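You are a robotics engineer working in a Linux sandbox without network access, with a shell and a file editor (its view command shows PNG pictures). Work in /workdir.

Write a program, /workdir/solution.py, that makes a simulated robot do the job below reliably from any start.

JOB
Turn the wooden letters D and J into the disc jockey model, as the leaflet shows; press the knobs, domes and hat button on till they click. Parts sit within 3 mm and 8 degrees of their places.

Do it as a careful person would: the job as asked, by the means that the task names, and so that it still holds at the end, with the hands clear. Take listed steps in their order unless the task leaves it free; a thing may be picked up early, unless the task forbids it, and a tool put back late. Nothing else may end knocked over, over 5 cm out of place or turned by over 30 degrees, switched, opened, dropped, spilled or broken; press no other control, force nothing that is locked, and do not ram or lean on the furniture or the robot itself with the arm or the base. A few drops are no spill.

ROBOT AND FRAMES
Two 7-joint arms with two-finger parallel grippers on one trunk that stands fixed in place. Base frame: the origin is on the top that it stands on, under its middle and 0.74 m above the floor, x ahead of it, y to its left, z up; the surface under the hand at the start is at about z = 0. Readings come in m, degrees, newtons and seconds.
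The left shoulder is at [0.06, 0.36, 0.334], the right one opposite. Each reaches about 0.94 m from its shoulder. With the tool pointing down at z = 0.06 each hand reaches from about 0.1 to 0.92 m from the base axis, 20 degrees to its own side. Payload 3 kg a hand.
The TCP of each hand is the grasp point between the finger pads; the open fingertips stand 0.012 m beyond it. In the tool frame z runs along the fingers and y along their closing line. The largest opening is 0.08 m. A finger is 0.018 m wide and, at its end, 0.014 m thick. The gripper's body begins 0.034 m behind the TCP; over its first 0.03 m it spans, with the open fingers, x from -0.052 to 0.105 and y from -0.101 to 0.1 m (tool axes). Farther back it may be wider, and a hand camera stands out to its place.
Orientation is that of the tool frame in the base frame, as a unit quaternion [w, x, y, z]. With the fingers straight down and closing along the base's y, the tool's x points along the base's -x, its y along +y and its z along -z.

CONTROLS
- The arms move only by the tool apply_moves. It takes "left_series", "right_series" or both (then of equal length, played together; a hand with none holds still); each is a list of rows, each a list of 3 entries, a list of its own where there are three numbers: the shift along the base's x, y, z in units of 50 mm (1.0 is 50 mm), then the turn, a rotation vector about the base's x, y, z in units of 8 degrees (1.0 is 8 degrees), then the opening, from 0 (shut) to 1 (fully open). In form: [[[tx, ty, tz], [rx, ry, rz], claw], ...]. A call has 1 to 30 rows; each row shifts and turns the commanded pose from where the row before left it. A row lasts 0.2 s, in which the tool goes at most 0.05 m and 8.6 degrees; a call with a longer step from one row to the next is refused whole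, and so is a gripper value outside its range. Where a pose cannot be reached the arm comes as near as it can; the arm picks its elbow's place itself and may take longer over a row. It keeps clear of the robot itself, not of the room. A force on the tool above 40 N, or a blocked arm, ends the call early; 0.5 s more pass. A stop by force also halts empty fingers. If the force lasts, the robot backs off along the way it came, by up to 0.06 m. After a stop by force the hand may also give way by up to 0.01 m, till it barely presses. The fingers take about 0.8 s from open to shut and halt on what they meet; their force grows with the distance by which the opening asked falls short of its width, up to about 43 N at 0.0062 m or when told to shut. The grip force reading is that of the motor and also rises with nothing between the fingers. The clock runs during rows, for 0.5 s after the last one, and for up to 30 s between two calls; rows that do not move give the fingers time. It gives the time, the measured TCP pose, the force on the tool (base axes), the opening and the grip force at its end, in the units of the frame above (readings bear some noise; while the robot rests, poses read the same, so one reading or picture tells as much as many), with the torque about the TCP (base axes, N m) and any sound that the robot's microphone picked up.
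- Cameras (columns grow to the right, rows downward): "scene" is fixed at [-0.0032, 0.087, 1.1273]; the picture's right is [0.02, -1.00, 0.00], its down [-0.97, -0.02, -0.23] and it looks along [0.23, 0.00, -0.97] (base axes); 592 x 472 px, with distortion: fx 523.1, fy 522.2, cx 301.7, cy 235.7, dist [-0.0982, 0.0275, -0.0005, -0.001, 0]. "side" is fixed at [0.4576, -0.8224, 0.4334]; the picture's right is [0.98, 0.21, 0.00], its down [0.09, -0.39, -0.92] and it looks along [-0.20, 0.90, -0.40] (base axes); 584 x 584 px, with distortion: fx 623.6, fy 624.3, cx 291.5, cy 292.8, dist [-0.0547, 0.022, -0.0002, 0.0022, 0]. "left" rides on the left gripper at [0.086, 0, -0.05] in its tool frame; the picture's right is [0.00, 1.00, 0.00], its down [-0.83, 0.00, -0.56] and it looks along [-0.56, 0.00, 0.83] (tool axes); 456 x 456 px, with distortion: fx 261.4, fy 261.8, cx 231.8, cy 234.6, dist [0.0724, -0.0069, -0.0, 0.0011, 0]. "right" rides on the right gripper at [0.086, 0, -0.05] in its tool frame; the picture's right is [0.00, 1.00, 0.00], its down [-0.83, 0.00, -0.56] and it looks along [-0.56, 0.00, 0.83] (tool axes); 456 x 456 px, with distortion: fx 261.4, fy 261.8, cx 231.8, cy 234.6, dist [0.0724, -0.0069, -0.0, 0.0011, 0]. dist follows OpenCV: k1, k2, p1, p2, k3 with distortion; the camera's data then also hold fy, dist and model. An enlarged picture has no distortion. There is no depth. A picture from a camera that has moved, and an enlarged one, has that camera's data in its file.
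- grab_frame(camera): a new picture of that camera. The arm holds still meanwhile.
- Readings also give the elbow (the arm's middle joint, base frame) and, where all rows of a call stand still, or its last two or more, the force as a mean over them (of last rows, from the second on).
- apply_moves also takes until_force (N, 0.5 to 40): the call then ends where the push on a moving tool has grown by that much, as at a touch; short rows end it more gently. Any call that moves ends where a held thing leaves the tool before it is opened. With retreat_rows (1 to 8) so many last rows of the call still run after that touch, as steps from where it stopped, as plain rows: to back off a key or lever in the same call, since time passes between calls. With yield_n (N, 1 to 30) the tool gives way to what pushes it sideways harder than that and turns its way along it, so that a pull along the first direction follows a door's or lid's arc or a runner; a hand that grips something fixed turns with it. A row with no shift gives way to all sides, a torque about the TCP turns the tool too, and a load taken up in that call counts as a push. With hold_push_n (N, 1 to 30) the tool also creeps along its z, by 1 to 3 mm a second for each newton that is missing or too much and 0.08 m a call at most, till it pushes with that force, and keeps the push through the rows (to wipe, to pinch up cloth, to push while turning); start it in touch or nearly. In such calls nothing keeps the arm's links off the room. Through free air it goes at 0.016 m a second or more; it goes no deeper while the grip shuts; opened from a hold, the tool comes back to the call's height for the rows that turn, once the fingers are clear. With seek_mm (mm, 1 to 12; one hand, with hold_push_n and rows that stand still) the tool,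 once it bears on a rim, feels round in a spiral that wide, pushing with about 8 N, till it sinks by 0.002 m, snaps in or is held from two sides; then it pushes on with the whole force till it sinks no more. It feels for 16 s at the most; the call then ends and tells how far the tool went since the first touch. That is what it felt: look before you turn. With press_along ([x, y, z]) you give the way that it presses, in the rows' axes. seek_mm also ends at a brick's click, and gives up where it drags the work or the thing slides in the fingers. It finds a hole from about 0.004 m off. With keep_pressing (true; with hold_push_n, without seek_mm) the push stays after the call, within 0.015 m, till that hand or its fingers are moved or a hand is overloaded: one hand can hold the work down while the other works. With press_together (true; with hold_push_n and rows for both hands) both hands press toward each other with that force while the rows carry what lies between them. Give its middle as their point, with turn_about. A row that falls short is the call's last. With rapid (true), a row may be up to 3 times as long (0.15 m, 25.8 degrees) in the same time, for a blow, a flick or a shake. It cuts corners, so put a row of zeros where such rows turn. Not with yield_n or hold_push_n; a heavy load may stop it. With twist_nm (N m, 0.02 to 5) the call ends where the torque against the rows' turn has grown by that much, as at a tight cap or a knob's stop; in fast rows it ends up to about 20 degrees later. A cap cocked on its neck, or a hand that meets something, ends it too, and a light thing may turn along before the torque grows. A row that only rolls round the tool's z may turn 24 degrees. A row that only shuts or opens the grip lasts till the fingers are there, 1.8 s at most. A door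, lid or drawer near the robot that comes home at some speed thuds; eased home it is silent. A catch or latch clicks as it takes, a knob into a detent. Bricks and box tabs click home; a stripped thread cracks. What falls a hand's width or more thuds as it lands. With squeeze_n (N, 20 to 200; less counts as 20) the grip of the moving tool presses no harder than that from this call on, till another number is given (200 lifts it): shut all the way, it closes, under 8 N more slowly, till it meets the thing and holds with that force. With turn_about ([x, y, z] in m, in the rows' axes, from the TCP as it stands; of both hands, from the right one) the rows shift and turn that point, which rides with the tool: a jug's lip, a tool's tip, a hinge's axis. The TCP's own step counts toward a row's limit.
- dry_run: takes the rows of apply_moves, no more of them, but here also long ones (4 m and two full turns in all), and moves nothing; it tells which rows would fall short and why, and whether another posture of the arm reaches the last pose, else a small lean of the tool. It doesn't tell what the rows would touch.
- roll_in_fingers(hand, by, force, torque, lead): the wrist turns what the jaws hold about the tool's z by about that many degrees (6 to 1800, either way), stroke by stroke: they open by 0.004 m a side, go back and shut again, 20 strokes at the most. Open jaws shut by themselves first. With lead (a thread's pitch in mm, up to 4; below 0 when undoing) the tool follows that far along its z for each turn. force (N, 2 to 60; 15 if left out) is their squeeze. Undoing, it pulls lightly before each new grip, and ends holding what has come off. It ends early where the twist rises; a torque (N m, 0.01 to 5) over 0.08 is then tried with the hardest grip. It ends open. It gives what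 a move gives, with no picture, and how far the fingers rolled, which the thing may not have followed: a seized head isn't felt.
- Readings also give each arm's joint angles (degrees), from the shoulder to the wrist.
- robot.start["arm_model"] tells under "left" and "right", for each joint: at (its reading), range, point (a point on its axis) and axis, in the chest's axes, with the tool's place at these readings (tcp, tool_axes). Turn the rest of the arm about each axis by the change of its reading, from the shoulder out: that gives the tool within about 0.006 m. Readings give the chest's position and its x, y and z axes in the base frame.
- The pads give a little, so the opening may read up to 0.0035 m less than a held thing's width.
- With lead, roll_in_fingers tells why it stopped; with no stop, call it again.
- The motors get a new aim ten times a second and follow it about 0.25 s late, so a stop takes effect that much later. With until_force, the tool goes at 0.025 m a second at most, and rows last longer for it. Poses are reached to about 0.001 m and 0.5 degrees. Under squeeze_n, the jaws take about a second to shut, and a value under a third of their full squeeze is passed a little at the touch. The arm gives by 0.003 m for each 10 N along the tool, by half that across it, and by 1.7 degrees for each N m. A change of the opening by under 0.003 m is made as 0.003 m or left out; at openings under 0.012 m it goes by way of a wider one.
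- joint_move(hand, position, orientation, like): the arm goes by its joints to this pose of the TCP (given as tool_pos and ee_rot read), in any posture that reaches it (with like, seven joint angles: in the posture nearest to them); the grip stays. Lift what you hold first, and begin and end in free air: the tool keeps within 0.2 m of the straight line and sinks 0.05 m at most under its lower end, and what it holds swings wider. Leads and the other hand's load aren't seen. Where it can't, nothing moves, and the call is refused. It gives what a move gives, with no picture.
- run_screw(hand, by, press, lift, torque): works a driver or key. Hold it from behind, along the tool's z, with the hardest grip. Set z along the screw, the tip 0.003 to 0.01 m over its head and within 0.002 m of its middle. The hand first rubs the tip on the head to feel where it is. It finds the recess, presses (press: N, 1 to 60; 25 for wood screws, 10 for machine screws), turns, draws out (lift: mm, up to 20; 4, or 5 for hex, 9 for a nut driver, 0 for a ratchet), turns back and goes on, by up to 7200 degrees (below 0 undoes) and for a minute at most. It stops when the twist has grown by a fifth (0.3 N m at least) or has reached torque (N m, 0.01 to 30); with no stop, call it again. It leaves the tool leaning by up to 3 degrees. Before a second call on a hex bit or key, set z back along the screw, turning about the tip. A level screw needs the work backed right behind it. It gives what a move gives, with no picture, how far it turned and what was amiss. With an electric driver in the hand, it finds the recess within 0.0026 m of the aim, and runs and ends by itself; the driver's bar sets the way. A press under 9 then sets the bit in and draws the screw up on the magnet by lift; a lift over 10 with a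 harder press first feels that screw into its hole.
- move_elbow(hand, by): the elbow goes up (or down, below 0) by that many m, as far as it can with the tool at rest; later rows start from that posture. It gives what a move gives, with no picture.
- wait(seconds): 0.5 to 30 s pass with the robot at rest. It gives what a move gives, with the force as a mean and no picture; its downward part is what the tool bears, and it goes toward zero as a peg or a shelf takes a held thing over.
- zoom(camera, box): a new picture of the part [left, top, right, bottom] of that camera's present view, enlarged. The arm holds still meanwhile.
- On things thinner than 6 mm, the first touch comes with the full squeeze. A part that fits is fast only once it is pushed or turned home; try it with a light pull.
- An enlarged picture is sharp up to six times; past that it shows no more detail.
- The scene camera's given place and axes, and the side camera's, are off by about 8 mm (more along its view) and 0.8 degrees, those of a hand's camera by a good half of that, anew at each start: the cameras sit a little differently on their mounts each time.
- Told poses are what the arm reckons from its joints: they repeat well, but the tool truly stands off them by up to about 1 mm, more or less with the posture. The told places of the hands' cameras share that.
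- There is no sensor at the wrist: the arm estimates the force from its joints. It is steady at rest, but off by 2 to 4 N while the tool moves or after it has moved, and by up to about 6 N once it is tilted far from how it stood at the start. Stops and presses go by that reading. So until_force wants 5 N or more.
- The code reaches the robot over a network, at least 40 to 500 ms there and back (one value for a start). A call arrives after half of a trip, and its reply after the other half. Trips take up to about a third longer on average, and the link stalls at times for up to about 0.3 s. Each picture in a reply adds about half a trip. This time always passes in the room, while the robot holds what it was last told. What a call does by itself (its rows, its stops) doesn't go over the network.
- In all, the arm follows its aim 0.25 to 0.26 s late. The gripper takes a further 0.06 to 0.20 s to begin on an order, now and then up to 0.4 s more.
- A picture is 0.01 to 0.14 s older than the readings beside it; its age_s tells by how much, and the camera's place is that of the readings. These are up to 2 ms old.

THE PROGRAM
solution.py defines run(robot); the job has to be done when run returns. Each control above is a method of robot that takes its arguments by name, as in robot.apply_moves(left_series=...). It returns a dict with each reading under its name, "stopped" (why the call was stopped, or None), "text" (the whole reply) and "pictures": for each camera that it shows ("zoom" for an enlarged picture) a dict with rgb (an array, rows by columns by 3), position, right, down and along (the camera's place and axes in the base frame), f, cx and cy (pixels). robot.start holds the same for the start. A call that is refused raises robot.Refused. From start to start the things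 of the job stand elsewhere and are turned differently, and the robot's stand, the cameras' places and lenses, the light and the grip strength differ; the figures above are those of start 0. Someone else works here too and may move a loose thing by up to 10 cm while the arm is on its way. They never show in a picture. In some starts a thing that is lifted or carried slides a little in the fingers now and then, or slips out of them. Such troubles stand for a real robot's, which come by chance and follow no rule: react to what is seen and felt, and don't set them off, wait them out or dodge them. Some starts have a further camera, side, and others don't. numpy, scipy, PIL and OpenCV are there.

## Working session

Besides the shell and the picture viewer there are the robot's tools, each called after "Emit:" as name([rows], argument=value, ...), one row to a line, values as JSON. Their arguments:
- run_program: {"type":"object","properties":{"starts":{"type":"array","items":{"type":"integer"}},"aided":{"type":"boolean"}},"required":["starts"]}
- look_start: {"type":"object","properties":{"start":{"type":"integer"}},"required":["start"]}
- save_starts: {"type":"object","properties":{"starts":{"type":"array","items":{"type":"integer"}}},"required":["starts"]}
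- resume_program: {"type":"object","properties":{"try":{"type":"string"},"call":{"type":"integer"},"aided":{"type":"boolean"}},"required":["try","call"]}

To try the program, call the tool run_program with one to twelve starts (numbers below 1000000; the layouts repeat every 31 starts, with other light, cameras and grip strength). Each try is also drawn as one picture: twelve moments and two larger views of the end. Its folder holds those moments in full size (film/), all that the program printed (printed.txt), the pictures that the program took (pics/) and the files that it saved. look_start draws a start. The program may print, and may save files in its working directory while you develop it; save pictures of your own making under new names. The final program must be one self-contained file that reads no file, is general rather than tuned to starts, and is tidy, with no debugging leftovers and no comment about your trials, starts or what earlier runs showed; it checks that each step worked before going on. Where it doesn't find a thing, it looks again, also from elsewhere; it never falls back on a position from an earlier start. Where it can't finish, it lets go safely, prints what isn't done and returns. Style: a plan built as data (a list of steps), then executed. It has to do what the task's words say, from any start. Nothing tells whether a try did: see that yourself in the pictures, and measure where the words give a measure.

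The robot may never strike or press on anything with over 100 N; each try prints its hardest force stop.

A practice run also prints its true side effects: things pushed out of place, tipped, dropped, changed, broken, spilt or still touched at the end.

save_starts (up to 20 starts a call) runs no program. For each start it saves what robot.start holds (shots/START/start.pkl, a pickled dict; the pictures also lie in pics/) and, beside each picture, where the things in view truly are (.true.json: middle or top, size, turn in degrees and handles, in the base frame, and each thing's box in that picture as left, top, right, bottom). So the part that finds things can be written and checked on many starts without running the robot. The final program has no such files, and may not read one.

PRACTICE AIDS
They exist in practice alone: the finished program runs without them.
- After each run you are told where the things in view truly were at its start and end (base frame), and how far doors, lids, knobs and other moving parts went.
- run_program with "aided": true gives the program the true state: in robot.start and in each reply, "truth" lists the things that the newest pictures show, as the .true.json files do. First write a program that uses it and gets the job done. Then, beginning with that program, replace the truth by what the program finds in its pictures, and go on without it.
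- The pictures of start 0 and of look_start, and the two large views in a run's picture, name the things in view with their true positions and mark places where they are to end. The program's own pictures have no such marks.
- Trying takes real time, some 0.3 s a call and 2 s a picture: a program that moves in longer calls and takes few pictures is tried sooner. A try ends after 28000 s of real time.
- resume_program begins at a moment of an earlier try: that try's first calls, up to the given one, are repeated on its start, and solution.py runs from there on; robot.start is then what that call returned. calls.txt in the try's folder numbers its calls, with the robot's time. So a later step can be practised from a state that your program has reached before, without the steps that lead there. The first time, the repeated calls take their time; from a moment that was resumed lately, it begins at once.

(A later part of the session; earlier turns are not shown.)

```bash
cd /workdir && cat src/35_space.py src/65_reach.py
```

```text
# ----------------------------------------------------------------------------
# Free space and routes through it
# ----------------------------------------------------------------------------

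MAX_OPENING = 0.08
TRAVEL_HEIGHT = 0.095  # above any loose part, wherever it may have been put
# Boxes (low, high) in the tool frame; those of a finger count y from its pad outward.
HAND_BOXES = np.array([
    [(-0.02, -0.102, -0.055), (0.02, 0.102, -0.0335)], [(-0.032, -0.104, -0.105), (0.032, 0.104, -0.055)],
    [(0.074, -0.014, -0.08), (0.113, 0.014, -0.046)], [(0.03, -0.007, -0.095), (0.08, 0.007, -0.055)],
    [(-0.053, -0.018, -0.086), (-0.02, 0.018, -0.0435)]])
FINGER_BOXES = np.array([
    [(-0.009, 0, -0.006), (0.009, 0.0145, 0.012)], [(-0.0098, 0, -0.02), (0.0098, 0.0215, -0.006)],
    [(-0.0105, 0, -0.034), (0.0105, 0.0265, -0.02)]])
CORNERS = np.array(list(itertools.product((0, 1), repeat=3)))


def box_corners(boxes):
    return (boxes[:, :1] + CORNERS * (boxes[:, 1:] - boxes[:, :1])).reshape(-1, 3)


HAND_BLOCKS, FINGER_BLOCKS = (Kind(painted('white', *(box_corners(box[None]) / MM for box in boxes)))
                              for boxes in (HAND_BOXES, FINGER_BOXES))


def finger_balls(opening):
    return np.array([(0, s * (opening / 2 + y), z, r) for s in (1, -1)
                     for y, z, r in ((0.007, 0.003, 0.013), (0.013, -0.02, 0.016))])


def load_balls(load):
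    cloud = load.cloud
    cells = cloud[np.unique(np.round(cloud / 0.016), axis=0, return_index=True)[1]]
    return np.c_[cells, np.full(len(cells), 0.012)]


def hand_bodies(pose, opening):
    return [Body(HAND_BLOCKS, pose)] + finger_bodies(FINGER_BLOCKS, pose, opening)


def finger_bodies(kind, pose, opening):
    return [Body(kind, pose @ frame(turn(2, angle)) @ frame(pos=opening / 2 * Y)) for angle in (0, np.pi)]


def hand_distances(points, pose, opening):
    """The least distance from points to the fingers, and to the rest of the hand, exact up to a centimetre."""
    x, y, z = pose[:3, :3].T.astype(np.float32) @ points.T - (pose[:3, 3] @ pose[:3, :3]).astype(np.float32)[:, None]
    y = np.abs(y)
    by_finger = (np.abs(x) < 0.02) & (z < 0.022) & (z > -0.044) & (y < opening / 2 + 0.036)
    by_hand = (z < -0.023) & (z > -0.115) & (x > -0.063) & (x < 0.123) & (y < 0.114)
    return [box_distance(np.c_[x[near], y[near] - inset, z[near]][:, None], boxes[:, 0], boxes[:, 1]).min(initial=0.01)
            for near, inset, boxes in ((by_finger, opening / 2, FINGER_BOXES), (by_hand, 0, HAND_BOXES))]


class Space:
    """What one arm has to keep clear of: bodies, loose points, the table, two walls and the other arm's balls."""

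    def __init__(self, bodies, points, corner, other_balls):
        self.bodies, self.corner, self.other_balls = bodies, corner[:2], other_balls
        self.points = np.vstack([points] + [body.cloud for body in bodies]).astype(np.float32)

    @cached_property
    def tree(self):
        return cKDTree(self.points)

    def bounds_gap(self, points):
        return np.minimum(points[..., 2], (self.corner - points[..., :2]).min(-1))

    def arm_gaps(self, chain, q, extra=None):
        """Gaps of the arm to the room and to the robot; extra balls on the tool bring the hand into the first."""
        links = chain.links(q)
        centres, riders = chain.balls(links), finger_balls(0.04) if extra is None else extra
        balls = np.concatenate([centres, carry(links[:, 8], riders[:, :3])], 1)
        radii = np.r_[BALL_RADIUS, riders[:, 3]]
        i, j = np.nonzero(np.c_[SELF_PAIRS, np.repeat(BALL_LINK[:, None] <= 4, len(riders), 1)])
        own = (norm(balls[:, i] - balls[:, j]) - (BALL_RADIUS + BERTH)[i] - radii[j]).min(-1)
        moving = np.r_[~ON_SHOULDER, np.ones(len(riders), bool)]
        other = self.other_balls
        square = ((balls[:, moving] ** 2).sum(-1)[..., None] + (other[:, :3] ** 2).sum(-1)
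                  - 2 * balls[:, moving] @ other[:, :3].T)
        own = np.minimum(own, (np.sqrt(np.maximum(square, 0)) - other[:, 3] - radii[moving, None]).min((1, 2)))
        if extra is None:
            moving &= np.r_[~ON_HAND, np.zeros(len(riders), bool)]
        near = np.minimum(self.tree.query(balls[:, moving], distance_upper_bound=0.11)[0], self.bounds_gap(balls[:, moving]))
        return (near - radii[moving]).min(-1), own

    def clear_above(self, pose, extra):
        """The pose raised until the hand, with extra balls on it, is in free air."""
        balls, lifts = np.vstack([BALLS[BALL_LINK == 8, 1:], extra]), np.arange(0, 0.2, 0.01)
        centres = carry(pose, balls[:, :3]) + lifts[:, None, None] * UP
        gaps = np.minimum(self.tree.query(centres, distance_upper_bound=0.08)[0], centres[..., 2] - TRAVEL_HEIGHT + 0.015)
        return shifted(pose, lifts[np.argmax(np.minimum((gaps - balls[:, 3]).min(1), 0.015))] * UP)

    def hand_gaps(self, pose, opening):
        """The gaps of the fingers and of the hand's body to the surroundings, exact up to a centimetre."""
        tips = box_corners(FINGER_BOXES) + Y * opening / 2
        tips, hand = carry(pose, np.vstack([tips, tips * [1, -1, 1]])), carry(pose, box_corners(HAND_BOXES))
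        gaps = np.minimum([self.bounds_gap(tips).min(), self.bounds_gap(hand).min()],
                          hand_distances(self.points, pose, opening))
        for body in self.bodies:
            if body.shape.radius > 0.06:
                gaps[0] = min(gaps[0], body.shape.depth(carry(inverse(body.pose), tips)).min())
        return gaps


def travel_of(a, b):
    """Roughly how far, in metres, the arm's far end sweeps between two postures."""
    return np.abs(a - b) @ [0.6, 0.6, 0.45, 0.45, 0.25, 0.25, 0.12]


def find_route(chain, space, start, goal, extra, rng):
    """Postures to pass from start to goal, straight in the joints from each to the next, or None."""
    def lowest(q):
        hand = np.vstack([BALLS[ON_HAND, 1:], extra])
        return (carry(chain.tool(q), hand[:, :3])[..., 2] - hand[:, 3]).min(-1)

    ends = np.array([start, goal])
    end_places = chain.tool(ends)[:, :3, 3]
    end_gaps, end_own = space.arm_gaps(chain, ends, extra)
    end_gaps, least_own = np.minimum(end_gaps, 0.012) - 0.003, min(0.015, end_own.min() - 0.002)
    least_height = min(TRAVEL_HEIGHT, lowest(ends).min()) - 0.01

    def free_share(a, b):
        q = np.linspace(a, b, int(travel_of(a, b) / 0.03) + 3)
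        places = chain.tool(q)[:, :3, 3]
        need = np.minimum(0.03, (end_gaps + 0.15 * norm(places[:, None] - end_places)).min(1))
        room, own = space.arm_gaps(chain, q, extra)
        blocked = np.nonzero((room < need) | (own < least_own) | (lowest(q) < least_height))[0]
        return 1.0 if not len(blocked) else max(0, blocked[0] - 1) / len(q)

    def free(a, b):
        return free_share(a, b) == 1

    def raised():
        for height in (0.05, 0.1, 0.17, 0.25):
            lifted, fine = chain.follow(ends, shifted(chain.tool(ends), height * UP))
            middle = ends.mean(0, keepdims=True)
            middle, middle_fine = chain.follow(middle, shifted(chain.tool(middle), height * UP))
            for vias, usable in ((middle, middle_fine[0]), (lifted[:1], fine[0]), (lifted[1:], fine[1]),
                                 (lifted, fine.all())):
                path = [start, *vias, goal]
                if usable and all(free(a, b) for a, b in zip(path, path[1:])):
                    return path

    def grown():
        trees = [[[start]], [[goal]]]
        for attempt in range(400):
            aim = ends[0] + rng.random() * (ends[1] - ends[0]) if attempt % 3 else chain.rest
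            aim = np.clip(aim + rng.normal(0, 0.3 + attempt / 300, 7), chain.low + 0.05, chain.high - 0.05)
            tips = {}
            for side in (attempt % 2, 1 - attempt % 2):
                branch = min(trees[side], key=lambda b: travel_of(b[-1], aim))
                share = free_share(branch[-1], aim)
                if share == 0:
                    break
                aim = branch[-1] + share * (aim - branch[-1])
                tips[side] = branch + [aim]
                trees[side].append(tips[side])
                if len(tips) == 2 and share == 1:
                    return tips[0] + tips[1][-2::-1]

    path = [start, goal] if free(start, goal) else raised() or grown()
    if path is None:
        return None
    short, i = [start], 0
    while i < len(path) - 1:
        i = next((j for j in range(len(path) - 1, i + 1, -1) if free(path[i], path[j])), i + 1)
        short.append(path[i])
    return [q for a, b in zip(short, short[1:]) for q in gentle_legs(chain, a, b)]


def gentle_legs(chain, a, b):
    """Splits a joint move until the tool neither swings wide of the straight line nor dips."""
    places = chain.tool(np.linspace(a, b, 11))[:, :3, 3]
    if (norm(places - np.linspace(places[0], places[-1], 11)).max() < 0.12
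            and places[:, 2].min() > min(places[0, 2], places[-1, 2]) - 0.03):
        return [b]
    return gentle_legs(chain, a, (a + b) / 2) + gentle_legs(chain, (a + b) / 2, b)


# ----------------------------------------------------------------------------
# Choosing grasps, and the lanes along which a hand comes and goes
# ----------------------------------------------------------------------------

SLACK = 0.008     # the fingers open so much wider than the part
STANDOFF = 0.04   # the empty hand comes and goes so far along its fingers
LEAST_GAP = 0.0008
HAND_UNDERSIDE = np.array([[(x, y, z) for y in np.linspace(-reach, reach, 21)] for x, z, reach in (
    (0.108, -0.047, 0.01), (0.016, -0.0335, 0.1), (-0.016, -0.0335, 0.1), (0.029, -0.055, 0.1), (-0.029, -0.055, 0.1),
    (-0.05, -0.044, 0.015))])
PAD_OFFSETS = np.array([*itertools.product((0, -4, 4), [0], (2, 5, 7, 8.7)), (-6.2, 0, 9), (6.2, 0, 9)])


@dataclass(eq=False)
class Grasps:
    """Tool poses in a part's frame, with the width that each holds, its cost, and which of them are turned alike."""
    poses: np.ndarray
    widths: np.ndarray
    costs: np.ndarray
    groups: np.ndarray

    @staticmethod
    def single(pose, width):
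        return Grasps(pose[None], np.array([width]), np.zeros(1), np.zeros(1, int))


@lru_cache
def grasps_of(kind):
    """Grasps all round each pinch of a kind. Deep, central and near the socket is cheap."""
    found = []
    ways = itertools.product(enumerate(kind.pinches), np.arange(24) * 15 * DEG, (0, np.pi))
    for group, ((rank, (axis, width, places)), angle, flip) in enumerate(ways):
        across = unit(np.cross(axis, Z if abs(axis[2]) < 0.99 else X))
        rot = np.c_[across, axis, np.cross(across, axis)] @ turn(1, angle) @ turn(2, flip)
        for place, offset in itertools.product(np.array(places), PAD_OFFSETS):
            pose = frame(rot, (place - rot @ offset) * MM)
            cost = 0.04 * rank + 0.012 * offset[0] ** 2 + 0.004 * offset[2] ** 2 + 0.012 * norm(place[:2])
            found.append((pose, width * MM, cost, group))
    return Grasps(*map(np.array, zip(*found)))


@lru_cache(maxsize=None)
def fits_part(kind, index):
    """Whether the pads meet nothing but the pinch in one of a kind's grasps."""
    grasps = grasps_of(kind)
    shut, opened = (hand_distances(kind.shape.cloud, grasps.poses[index], grasps.widths[index] + slack) for slack in (0, SLACK))
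    return shut[0] > -0.9 * MM and opened[0] > 1.5 * MM and opened[1] > 2 * MM


def backed(pose, distance=STANDOFF):
    return pose @ frame(pos=-distance * Z)


def stations(start, end, step):
    """Poses along a straight way, at most a step apart, without its start."""
    count = int(gap(start, end)[0] / step) + 1
    return frame(start[:3, :3], np.linspace(start[:3, 3], end[:3, 3], count + 1)[1:])


def tightness(gaps, least):
    """The cost of gaps at the fingers and at the hand's body; infinite if they are too narrow."""
    if gaps[0] < least or gaps[1] < least + 2 * MM:
        return np.inf
    return 150 * max(0, 3 * MM - gaps[0]) + 80 * max(0, 9 * MM - gaps[1])


def follow_ways(chain, space, q, ways, least=0.01):
    """Where postures end up along each of several ways from one pose, and the cost of close calls and wild swings."""
    ends, room, swing = [], np.full(len(q), np.inf), np.zeros(len(q))
    for way in ways:
        here = q
        for pose in way:
            before, distance = here, gap(chain.tool(here), pose)[0]
            here, fine = chain.follow(here, pose)
            outer, own = space.arm_gaps(chain, here)
            room = np.minimum.reduce([room, outer, own - 0.008, np.where(fine, 0.25 * chain.margin(here), 0)])
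            swing = np.maximum(swing, travel_of(before, here) / np.maximum(distance, 0.02))
        ends.append(here)
    return ends, np.where(room > least, 30 * np.maximum(0.025 - room, 0) + 0.2 * np.maximum(swing - 5, 0), np.inf)


def lane_postures(chain, space, pose, ways):
    """The postures at the far end of the first way from which the arm gets along all, with their costs, the best first."""
    q, valid = chain.solve(pose[None], 24)
    q = q[valid]
    q = q[np.minimum(*space.arm_gaps(chain, q)) > 0.006] if len(q) else q
    if not len(q):
        return q, np.zeros(0)
    ends, costs = follow_ways(chain, space, q, [[pose, *way] for way in ways])
    costs += chain.awkwardness(q)
    order = np.argsort(costs)[:np.isfinite(costs).sum()]
    return ends[0][order], costs[order]


def least_awkwardness(chain, poses):
    solutions = (chain.solve(chunk, 12) for chunk in np.array_split(poses, len(poses) // 400 + 1))
    return np.concatenate([np.where(valid, chain.awkwardness(q), np.inf).min(1) for q, valid in solutions])


@dataclass
class Lane:
    """How a hand gets to a part and away."""
    part: Body
    grasp: np.ndarray      # the tool's pose in the part's frame
    width: float
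    ways: list             # tool poses from the part out to the entry, and out to the exit
    space: Space           # what stands close by
    postures: np.ndarray = None  # in which the arm may enter, the best first

    @property
    def pose(self):
        return self.part.pose @ self.grasp

    def allows(self, pose):
        """Whether the lane still serves for a pose a little off the one that it was made for."""
        distance, angle = gap(pose, self.pose)
        planned, actual = (self.space.hand_gaps(p, self.width + SLACK) for p in (self.pose, pose))
        return distance < 8 * MM and angle < 8 * DEG and np.all(actual > np.minimum(planned - 2 * MM, 0))


class Site:
    """The ways in which one hand can get at a part in any of several poses at one place, to take it or to leave it.

    A table holds the costs by grasp and pose; its entries rise as they are checked, first for the hand, then for the arm.
    """

    def __init__(self, hand, part, part_poses, grasps, placing, least_gap=LEAST_GAP):
        cell = hand.cell
        self.hand, self.grasps, self.placing, self.least_gap, self.lanes = hand, grasps, placing, least_gap, {}
        self.parts = [Body(part.kind, pose) for pose in part_poses]
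        self.space = cell.space(hand, hand.other.rest_posture(), more=self.parts[:1], without=[part])
        self.around = cell.near(self.parts[0].centre, 0.19, without=[part])
        cloth = cell.cloth[cKDTree(self.parts[0].cloud).query(cell.cloth, distance_upper_bound=0.04)[0] > 0.03]
        self.close = Space(self.around, cloth, self.space.corner, None)
        self.poses = part_poses @ grasps.poses[:, None]
        lean = np.arccos(np.clip(-self.poses[..., 2, 2], -1, 1))
        hopeful = self.in_the_open(lean < 100 * DEG)
        families = grasps.groups[:, None] * len(part_poses) + np.arange(len(part_poses))
        _, first, family = np.unique(families[hopeful], return_index=True, return_inverse=True)
        self.awkwardness = np.full(lean.shape, np.inf)
        if len(first):
            awkwardness = least_awkwardness(hand.chain, self.poses[hopeful][first])
            self.awkwardness[hopeful] = awkwardness[family]
        whims = cell.rng.normal(0, cell.whim, families.max() + 1)[families]
        self.costs = self.awkwardness + 0.4 * (lean / (45 * DEG)) ** 2 + whims
        for pose in hand.shunned:
            distance, angle = gap(self.poses, pose)
            self.costs += 2 * np.exp(-(distance / 0.03) ** 2 - (angle / (20 * DEG)) ** 2)
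        self.checks_left, self.bonuses, self.bonus = np.full(lean.shape, 2), np.zeros(lean.shape), 0.1

    def in_the_open(self, hopeful):
        """A quick sieve: those of the entries in which the hand is above its floor and its body above all else."""
        cell, origin = self.hand.cell, self.parts[0].centre - 0.3
        tops = np.zeros((150, 150))
        np.maximum.at(tops, tuple(np.clip((self.close.points - origin)[:, :2] / 0.004, 0, 149).astype(int).T), self.close.points[:, 2])
        openings = np.broadcast_to(self.grasps.widths[:, None] + SLACK, hopeful.shape)
        for corner, side in itertools.product(box_corners(FINGER_BOXES[:1])[1::2], (1, -1)):
            poses = self.poses[hopeful]
            tips = carry(poses, corner * [1, side, 1]) + poses[:, :3, 1] * side * openings[hopeful, None] / 2
            hopeful[hopeful] = tips[:, 2] - cell.floor_under(tips) > self.least_gap
        for points in HAND_UNDERSIDE:
            points = carry(self.poses[hopeful], points)
            cells = np.moveaxis(((points - origin)[..., :2] / 0.004).astype(int), -1, 0)
            hopeful[hopeful] = np.all(points[..., 2] > tops[tuple(cells)] + self.least_gap + 2 * MM, -1)
        return hopeful

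    def best(self, grasp):
        return grasp, self.costs[grasp].argmin()

    def refine(self, grasp):
        """Checks the best entry once more; a growing bonus keeps the search from trying all its near equals."""
        entry = self.best(grasp)
        rise = self.check_arm(entry) if entry in self.lanes else self.check_hand(entry)
        self.bonus += 0.003 * np.isfinite(rise)
        self.costs[entry] += rise - self.bonus
        self.bonuses[entry] += self.bonus
        self.checks_left[entry] -= 1

    def check_hand(self, entry):
        part, grasp, width = self.parts[entry[1]], self.grasps.poses[entry[0]], self.grasps.widths[entry[0]]
        pose, load = self.poses[entry], Body(part.kind, inverse(grasp))

        def passage(start, end, opening):
            for station in stations(start, end, 0.018):
                gaps = self.close.hand_gaps(station, opening)
                if opening > width:
                    gaps = np.minimum(gaps, np.add(hand_distances(part.cloud, station, opening), 0.5 * MM))
                yield tightness(gaps, self.least_gap)

        def costs():
            yield from passage(pose, pose, width + SLACK)
            yield from passage(pose, standoff, width + SLACK)
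            tops.append(self.close.clear_above(shifted(pose, STANDOFF * UP), np.vstack([finger_balls(width), load_balls(load)])))
            yield from passage(pose, tops[0], width)
            tops.append(self.space.clear_above(standoff, finger_balls(width + SLACK)))
            yield from passage(standoff, tops[1], width + SLACK)

        standoff, tops, worst = backed(pose), [], 0
        for cost in costs():
            worst = max(worst, cost)
            if np.isinf(worst):
                return worst
        ways = [list(stations(pose, tops[0], 0.06)), [standoff, *stations(standoff, tops[1], 0.06)]]
        self.lanes[entry] = Lane(part, grasp, width, ways if self.placing else ways[::-1], self.close)
        return worst + self.blindness(part, pose, width)

    def blindness(self, part, pose, width):
        """A cost for what the camera would miss, from just above: of the part, or of what lies round its seat."""
        hover = shifted(pose, 0.02 * UP)
        eye, screens = carry(hover, CAMERA_MOUNT[:3, 3]), finger_bodies(FINGER, hover, width)
        points = part.cloud[::len(part.shape.cloud) // 12]
        if self.placing:
            seat = part.pose[:3, 3]
            points = np.vstack([seat + 0.005 * UP + turn(2, np.arange(6) * 60 * DEG) @ (r * X) for r in (0.007, 0.018)])
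            screens.append(part.moved(frame(pos=0.02 * UP)))
        return 0.8 * np.mean(nearest_depth(self.around + screens, eye, points - eye) < 0.93)

    def check_arm(self, entry):
        lane = self.lanes[entry]
        lane.postures, costs = lane_postures(self.hand.chain, self.space, lane.pose, lane.ways)
        if not len(costs):
            self.costs[self.grasps.groups == self.grasps.groups[entry[0]], entry[1]] += 0.7
        return costs[0] - self.awkwardness[entry] if len(costs) else np.inf


def best_lanes(sites, limit=np.inf, effort=4000):
    """The cheapest grasp that passes all checks at all sites: its cost and its lane at each."""
    kind, grasps = sites[0].parts[0].kind, sites[0].grasps
    totals = grasps.costs + sum(site.costs.min(1) for site in sites)
    for _ in range(effort):
        grasp = totals.argmin()
        site = max(sites, key=lambda site: site.checks_left[site.best(grasp)])
        if totals[grasp] >= limit:
            break
        if grasps is grasps_of(kind) and not fits_part(kind, grasp):
            totals[grasp] = np.inf
        elif site.checks_left[site.best(grasp)]:
            before, still = site.costs.min(1), np.isfinite(totals)
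            site.refine(grasp)
            totals[still] += site.costs.min(1)[still] - before[still]
        else:
            return (totals[grasp] + sum(site.bonuses[site.best(grasp)] for site in sites),
                    [site.lanes[site.best(grasp)] for site in sites])
    return np.inf, None
```

```bash
cd /workdir && cat src/60_hand.py src/75_plan.py src/78_moves.py
```

```text
# ----------------------------------------------------------------------------
# A hand with its arm and its camera
# ----------------------------------------------------------------------------

ROW_TIME, ROW_SHIFT, ROW_TURN, MAX_ROWS = 0.2, 0.05, 8 * DEG, 30
TOOL_DOWN = np.diag([-1.0, 1.0, -1.0])
GUARD_FORCE = 10
PAD_GIVE = 0.0042


class Setback(Exception):
    """Something didn't go as planned; the step may be tried again."""


class NoWay(Setback):
    """A setback that casts no doubt on where things are."""


class Hand:
    def __init__(self, cell, side):
        start = cell.robot.start
        self.cell, self.side = cell, side
        self.chain = Chain(side, start)
        self.camera = Camera()
        self.optics = start['pictures'][side]
        self.asked_opening = start[f'{side}_gripper_width']
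        self.load = None     # the part between the fingers as last seen, with its pose in the tool frame
        self.gripped = None  # the same as it was gripped, or as it came to rest after a slide
        self.load_width, self.load_in_doubt = 0.0, False
        self.misfits = 0     # how often the load was pushed at its peg
        self.parked = self.calibrated = False
        self.lane = None     # the lane that was entered last
        self.trail = []      # the poses by which the hand gets back into free air, the last one first
        self.shunned = []    # tool poses at which something went wrong
        self.offsets = []
        self.drift = np.eye(4)  # from the tool's pose as read to its pose as the last picture gives it

    def reading(self, name):
        return np.array(self.cell.reply[f'{self.side}_{name}'], float)

    @property
    def other(self):
        return next(hand for hand in self.cell.hands if hand is not self)

    @property
    def q(self):
        return self.chain.from_reading(self.reading('joint angles'))

    @property
    def pose(self):
        return self.told_pose @ self.drift

    @property
    def told_pose(self):
        return frame(Rotation.from_quat(np.roll(self.reading('ee_rot'), -1)).as_matrix(), self.reading('tool_pos'))

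    @property
    def opening(self):
        return float(self.reading('gripper_width'))

    def balls(self, q=None):
        return np.c_[self.chain.balls(self.chain.links(self.q if q is None else q)), BALL_RADIUS]

    def riding_balls(self):
        """Balls in the tool frame round the fingers and what they hold."""
        return np.vstack([finger_balls(self.opening)] + ([load_balls(self.load)] if self.load else []))

    def fingers(self, pose):
        return finger_bodies(FINGER, pose, self.opening)

    # -- seeing

    def snap(self, box):
        """An enlarged picture, placed in the same frame as the arm's own readings."""
        picture = dict(self.cell.call('zoom', camera=self.side, box=[float(b) for b in box])['pictures']['zoom'])
        if len(self.offsets) < 24:
            self.offsets.append(picture['position'] - carry(self.told_pose, CAMERA_MOUNT[:3, 3]))
        picture['position'] = picture['position'] - np.mean(self.offsets, 0)
        view = View(picture, self.camera, balls=np.vstack([self.balls()[BALL_LINK < 5], self.other.balls()]))
        self.drift = inverse(self.told_pose) @ view.tool
        view.riders = self.fingers(view.tool) + self.other.fingers(self.other.pose) + [Body(HAND_BLOCKS, self.other.pose)]
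        view.riders += [hand.load.moved(hand.pose) for hand in (self.other, self) if hand.load]
        return view

    def zoom_on(self, points, margin):
        """A picture of points with a margin round them."""
        local = carry(inverse(self.pose @ CAMERA_MOUNT @ self.camera.correction), points)
        flat = local[:, :2] / np.maximum(local[:, 2:], 0.02)
        flat *= 1 + self.optics['dist'][0] * np.minimum(np.sum(flat ** 2, 1, keepdims=True), 2)
        size = min(self.optics['rgb'].shape[:2])
        pixels = np.clip(flat * self.optics['f'] + [self.optics['cx'], self.optics['cy']], 0, size)
        half = np.ptp(pixels, axis=0).max() / 2 + margin * self.optics['f'] / max(np.median(local[:, 2]), 0.05)
        half = np.clip(half, size / 12, size / 2)
        middle = np.clip((pixels.min(0) + pixels.max(0)) / 2, half, size - half)
        return self.snap([*(middle - half), *(middle + half)])

    def tiles(self, count):
        step = min(self.optics['rgb'].shape[:2]) / count
        return [self.snap(np.array([i, j, i + 1, j + 1]) * step) for i in range(count) for j in range(count)]

    def calibrate(self):
        """Finds how the camera sits on the hand from the fingers, at two openings."""
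        sightings = []
        for opening in (0.02, MAX_OPENING):
            self.grip(opening)
            for index, finger in enumerate(self.fingers(self.pose)):
                view = self.zoom_on(carry(finger.pose, [[0, 0.007, 0]]), 0.023)
                sightings.append((view, self.fingers(view.tool)))
                view.riders = []
        fits = []
        for depth in (0, -9 * MM, 9 * MM):
            self.camera.correction = frame(pos=depth * Z)
            for reaches in ((9, 6, 4, 2.5), (3, 1.5, 0.8, 0.4, 0.4)):
                fit = fit_edges(sightings, prior=spread(0.05, 0.01), reaches=reaches, wobble=0.05, blur=0.25, learn=True)
                self.camera.correction = fit.lesson[0]
            fits.append(fit)
        fit = max(fits, key=lambda fit: fit.share)
        self.camera.correction, self.camera.covariance = fit.lesson[0], fit.lesson[1] * 2
        whites = []
        for view, fingers in sightings:
            pixels = np.argwhere(np.ones(view.size // 8)) * 8
            for finger in fingers:
                _, normals, colours = trace_body(finger, view.eye, view.rays(pixels))
                facing = (colours == WHITE) & (normals @ finger.pose[:3, :3].T @ view.tool[:3, 0] > 0.7)
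                whites.append(view.raw[tuple(pixels[facing].T[::-1])] + 1.0)
        whites = np.vstack(whites)
        self.camera.gain = np.float32(np.median(whites.mean(1, keepdims=True) / whites, 0).clip(0.85, 1.18))
        self.calibrated = True

    # -- moving

    def rows(self, shift, rotation, count):
        claw = float(np.clip(self.asked_opening / MAX_OPENING, 0, 1))
        return [[(shift / count / ROW_SHIFT).tolist(), (rotation / count / ROW_TURN).tolist(), claw]] * count

    def command(self, name, **arguments):
        """Moves the arm, and notices if its load has gone."""
        self.parked, self.cell.active = False, self
        reply = self.cell.call(name, **arguments)
        if self.load and self.opening < self.load_width - PAD_GIVE:
            self.load = None
            raise Setback(f'a part has slipped out of the {self.side} hand')
        return reply

    def play(self, rows, **options):
        return self.command('apply_moves', **{f'{self.side}_series': rows}, **options)

    def grip(self, opening):
        self.asked_opening = min(opening, MAX_OPENING)
        return self.play(self.rows(np.zeros(3), np.zeros(3), 1))

    def glide(self, goal, speed=0.15, **options):
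        """Moves the tool straight to a pose; gives the reason if the move was stopped."""
        shift, rotation = steps_between(self.pose, goal)
        count = max(1, int(np.ceil(max(norm(shift) / (speed * ROW_TIME), norm(rotation) / (0.8 * ROW_TURN)))))
        rows = self.rows(shift, rotation, count)
        for first in range(0, count, MAX_ROWS):
            stopped = self.play(rows[first:first + MAX_ROWS], **options)['stopped']
            if stopped:
                return stopped

    def creep(self, goal):
        """Moves slowly along a lane, where nothing should be in the way."""
        self.trail.append(self.pose)
        if self.glide(goal, 0.025, until_force=GUARD_FORCE) or gap(self.pose, goal)[0] > 3 * MM:
            raise Setback(f'the {self.side} hand met something')

    def back_out(self):
        """Follows the trail into free air, gently at first."""
        stops = 0
        while self.trail and stops < 4:
            goal = self.trail[-1]
            distance = gap(self.pose, goal)[0]
            if distance > 15 * MM and (stops or len(self.trail) > 1):
                self.glide(between(self.pose, goal, 6 * MM / distance), 0.015)
            if self.glide(goal, 0.06 / (1 + stops)):
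                stops += 1
            else:
                self.trail.pop()

    def can_follow(self, space, way):
        rows = [self.rows(*steps_between(a, b), 1)[0] for a, b in zip([self.pose] + way, way)]
        trial = self.cell.call('dry_run', **{f'{self.side}_series': rows})
        cost = follow_ways(self.chain, space, self.q[None], [way], 0.003)[1][0]
        if cost > 0.3 or 'every row is in reach' not in trial['text']: say('   dry', trial['text'], cost, self.q.round(2))  #D
        return np.isfinite(cost) and 'every row is in reach' in trial['text']

    def enter(self, lane):
        """Goes to the entry of a lane, in a posture from which the arm can follow it."""
        self.other.park()
        self.lane, self.cell.active = lane, self
        space, tried = self.cell.space(self), []
        for q in lane.postures:
            if len(tried) < 5 and all(travel_of(q, other) > 0.12 for other in tried):
                tried.append(q)
                inward = [*lane.ways[0][::-1], lane.pose, *lane.ways[1]]
                if self.travel(space, q) and self.can_follow(space, inward):
                    return
        raise NoWay(f'the {self.side} arm finds no way there')

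    def postures(self, space, poses, costs, extra, samples=24):
        """Postures clear of everything that reach any of the poses, with the pose's index, the best first."""
        q, valid = self.chain.solve(poses, samples)
        which, q = np.nonzero(valid)[0], q[valid]
        order = np.argsort(np.asarray(costs)[which] + self.chain.awkwardness(q) + 0.3 * travel_of(q, self.q))[:3000]
        for batch in np.array_split(order, len(order) // 100 + 1):
            if len(batch):
                room, own = space.arm_gaps(self.chain, q[batch], extra)
                yield from ((q[i], which[i]) for i in batch[(room > 0.015) & (own > 0.018)])

    def travel(self, space, goal):
        """Goes to a posture through free air; tells whether it got there."""
        route = find_route(self.chain, space, self.q, goal, self.riding_balls(), self.cell.rng)
        for q in route or ():
            pose = self.chain.tool(q)
            try:
                reply = self.command('joint_move', hand=self.side, position=pose[:3, 3].tolist(),
                                     orientation=np.roll(Rotation.from_matrix(pose[:3, :3]).as_quat(), 1).tolist(),
                                     like=self.chain.to_reading(q))
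            except self.cell.robot.Refused:
                return False
            if reply['stopped']:
                raise Setback(f'the {self.side} arm was stopped on its way: {reply["stopped"]}')
            if travel_of(self.q, q) > 0.45:
                return False
        return route is not None

    def go_to_any(self, poses, costs):
        """Goes to the best of several tool poses; gives its index, or None."""
        space, tried = self.cell.space(self), []
        for q, index in self.postures(space, poses, costs, self.riding_balls()):
            if all(travel_of(q, other) > 0.15 for other in tried):
                if self.travel(space, q):
                    return index
                tried.append(q)
                if len(tried) == 6:
                    break

    def rest_postures(self):
        """Folded high over the shoulder, the most outward first."""
        outward = 1 if self.side == 'left' else -1
        return np.array([[outward * yaw * DEG, -0.75, 0, -2.25, 0, 1.6, roll * DEG]
                         for yaw in range(75, -16, -15) for roll in (0, 90, -90)])

    def rest_posture(self):
        cell = self.cell
        space = Space(cell.mounts + cell.furniture, cell.cloth, cell.corner - cell.doubt, np.array([[9.0, 0, 0, 0]]))
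        q = self.rest_postures()
        return q[np.argmax(np.minimum(space.arm_gaps(self.chain, q, self.riding_balls())[0], 0.035))]

    def park(self):
        if not self.parked:
            goal = self.rest_posture()
            if not any(self.travel(self.cell.space(self), goal) for _ in range(2)):
                poses = shifted(self.chain.tool(goal), self.cell.rng.normal(0, 0.03, (20, 3)))
                if self.go_to_any(poses, np.zeros(len(poses))) is None:
                    raise NoWay(f'the {self.side} arm finds no way to its rest')
            self.parked = True


def camera_poses(point, directions, distances, leans):
    """Tool poses from which the camera sees a point from the given directions, so many degrees off the tool's z."""
    poses, origins = [], []
    for index, direction in enumerate(directions):
        for lean in leans:
            upright_rot = rot_onto(turn(1, -lean * DEG) @ Z, -direction)
            rots = rot_of(np.outer(np.arange(12) * 30 * DEG, direction)) @ upright_rot
            for distance in distances:
                poses.append(frame(rots, point + distance * direction - rots @ CAMERA_MOUNT[:3, 3]))
                origins += [(index, distance)] * 12
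    poses, origins = np.concatenate(poses), np.array(origins)
    return poses, origins[:, 0].astype(int), origins[:, 1]


# ----------------------------------------------------------------------------
# The plan, in the leaflet's order
# ----------------------------------------------------------------------------

@dataclass(eq=False)
class Step:
    name: str
    kind: Kind
    seat: tuple          # where its socket's mouth comes to lie, in mm in the stage's frame
    depth: float         # how far the peg reaches into it, in mm
    after: tuple = ()    # the steps that it stands on
    clicks: bool = False

    def body(self, stage):
        return Body(self.kind, stage.pose @ frame(pos=np.array(self.seat) * MM), self)

    def goals(self, stage):
        return self.body(stage).pose @ self.kind.symmetries


PLAN = [
    Step('left desk leg', LEG, (-43, -42, 18), 11),
    Step('right desk leg', LEG, (43, -42, 18), 11),
    Step('desk top', DESK, (0, -42, 58), 21, ('left desk leg', 'right desk leg')),
    Step('left record', RECORD, (-43, -42, 68), 11, ('desk top',)),
    Step('right record', RECORD, (43, -42, 68), 11, ('desk top',)),
    Step('mixer', MIXER, (0, -42, 68), 7, ('desk top',)),
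    Step('rear knob', KNOB, (0, -29, 82), 7, ('mixer',), clicks=True),
    Step('front knob', KNOB, (0, -55, 82), 7, ('mixer',), clicks=True),
    Step('trousers', TROUSERS, (0, 24, 18), 10.2),
    Step('shirt', SHIRT, (0, 24, 64), 10, ('trousers',)),
    Step('reaching arm', REACHING_ARM, (-27, 24, 88), 10, ('shirt',)),
    Step('raised arm', RAISED_ARM, (27, 24, 88), 10, ('shirt',)),
    Step('J head', HEAD, (0, 24, 103), 9, ('shirt',)),
    Step('D hat', HAT, (0, 24, 157), 7, ('J head',)),
    Step('headphones', HEADPHONES, (0, 24, 191.6), 15.4, ('D hat',)),
    Step('hat button', BUTTON, (0, 24, 200.3), 7, ('headphones',), clicks=True),
    Step('left speaker', SPEAKER, (-96, 30, 18), 10.2),
    Step('right speaker', SPEAKER, (96, 30, 18), 10.2),
    Step('left dome', DOME, (-96, 30, 80), 8, ('left speaker',), clicks=True),
    Step('right dome', DOME, (96, 30, 80), 8, ('right speaker',), clicks=True),
]


# ----------------------------------------------------------------------------
# Planning the moves of a part
# ----------------------------------------------------------------------------

EASY = 1.3  # a move that costs less is taken without looking for a better one
PRESS_HOVER = 0.007


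@dataclass
class Move:
    cost: float
    hand: Hand = None
    part: Body = None
    lanes: list = None  # where it is taken and where it is left
    goals: np.ndarray = None
    direct: bool = False  # whether it takes the part to its place on the model


def plan_move(cell, part, goals, least_gap=LEAST_GAP, lying=None):
    """The best way to take a part, as it lies or as it will lie, to any of several poses in one grasp."""
    starts = (cell.settled(part) if lying is None else lying) @ part.kind.symmetries
    grasps, best = grasps_of(part.kind), Move(np.inf)
    for hand in cell.hands_for(starts[0, :3, 3]):
        if best.cost > EASY:
            sites = [Site(hand, part, starts, grasps, False, least_gap), Site(hand, part, goals, grasps, True)]
            cost, lanes = best_lanes(sites, best.cost)
            best = min(best, Move(cost, hand, part, lanes, goals), key=lambda move: move.cost)
    return best


def resting_poses(spot, rest):
    return frame(turn(2, np.arange(12) * 30 * DEG), spot) @ shifted(rest, 0.3 * MM * UP)


def plan_detour(cell, part, goals, least_gap):
    """A move that puts a part down where a new grasp can take it to its goal; failing that, one that stands it up further."""
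    fallback = Move(np.inf)
    for spot, rest in itertools.product(cell.free_spots(part), part.kind.rests):
        if rest[2, 2] > -0.5:
            move = plan_move(cell, part, resting_poses(spot, rest), least_gap)
            if move.lanes and plan_move(cell, part, goals, lying=move.lanes[1].part.pose).lanes:
                return move
            if move.lanes and rest[2, 2] > part.pose[2, 2] + 0.5:
                fallback = min(fallback, move, key=lambda move: move.cost)
    return fallback


def cheapest(moves):
    return min(moves, key=lambda move: move.cost, default=Move(np.inf))


def choose_move(cell, step):
    """The move that brings a step on."""
    parts, goals = [part for part in cell.loose if part.kind is step.kind], step.goals(cell.model[0])
    for least_gap in (LEAST_GAP, -1.5 * MM):
        move = cheapest(plan_move(cell, part, goals, least_gap) for part in parts)
        move.direct = bool(move.lanes)
        if not move.lanes:
            move = cheapest(plan_detour(cell, part, goals, least_gap) for part in parts)
        if move.lanes:
            return move
    cell.attempts[step] += 10  #D
    raise Setback('there is no way to take the part')


def lane_to(hand, goals):
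    """The lane along which a hand can leave its load in one of some poses, or None."""
    grasp = Grasps.single(inverse(hand.load.pose), hand.load_width)
    for least_gap in (LEAST_GAP, -1 * MM):
        lanes = best_lanes([Site(hand, hand.load, goals, grasp, True, least_gap)])[1]
        if lanes:
            return lanes[0]


def lane_aside(hand):
    """A lane that leaves the load on a free spot: on a face if that can be, else as it hangs from the fingers."""
    hanging = hand.load.moved(frame(TOOL_DOWN))
    lowest = min(hanging.cloud[:, 2].min(), -FINGER_BOXES[0, 1, 2] - 2 * MM)
    rests = [] if hand.load_in_doubt else [rest for rest in hand.load.kind.rests if rest[2, 2] > -0.5]
    for rest in rests + [shifted(hanging.pose, -lowest * UP)]:
        for spot in hand.cell.free_spots(hand.load, 4):
            if lane := lane_to(hand, resting_poses(spot, rest)):
                return lane
    raise NoWay('there is no room to put the part down')


def plan_press(cell, part):
    """A hand, and its lane, to bring the shut fingertips just over the top of a round part."""
    leans = np.array([0, 15, -15, 30, -30, 45, -45]) * DEG
    rots = TOOL_DOWN @ turn(1, leans)
    tips = np.c_[-np.sign(leans) * FINGER_BOXES[0, 1, 0], 0 * leans, np.full(len(leans), FINGER_BOXES[0, 1, 2])]
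    poses = frame(rots, (part.shape.high[2] + PRESS_HOVER) * Z - (rots @ tips[..., None])[..., 0])
    grasps = Grasps(poses, 0 * leans, 2 * np.abs(leans), np.arange(len(leans)))
    options = [(best_lanes([Site(hand, part, part.pose @ part.kind.symmetries, grasps, False)]), hand) for hand in cell.hands]
    (_, lanes), hand = min(options, key=lambda option: option[0][0] + 0.5 * option[1].parked)
    if not lanes:
        raise NoWay('there is no way to press on the part')
    return hand, lanes[0]
```

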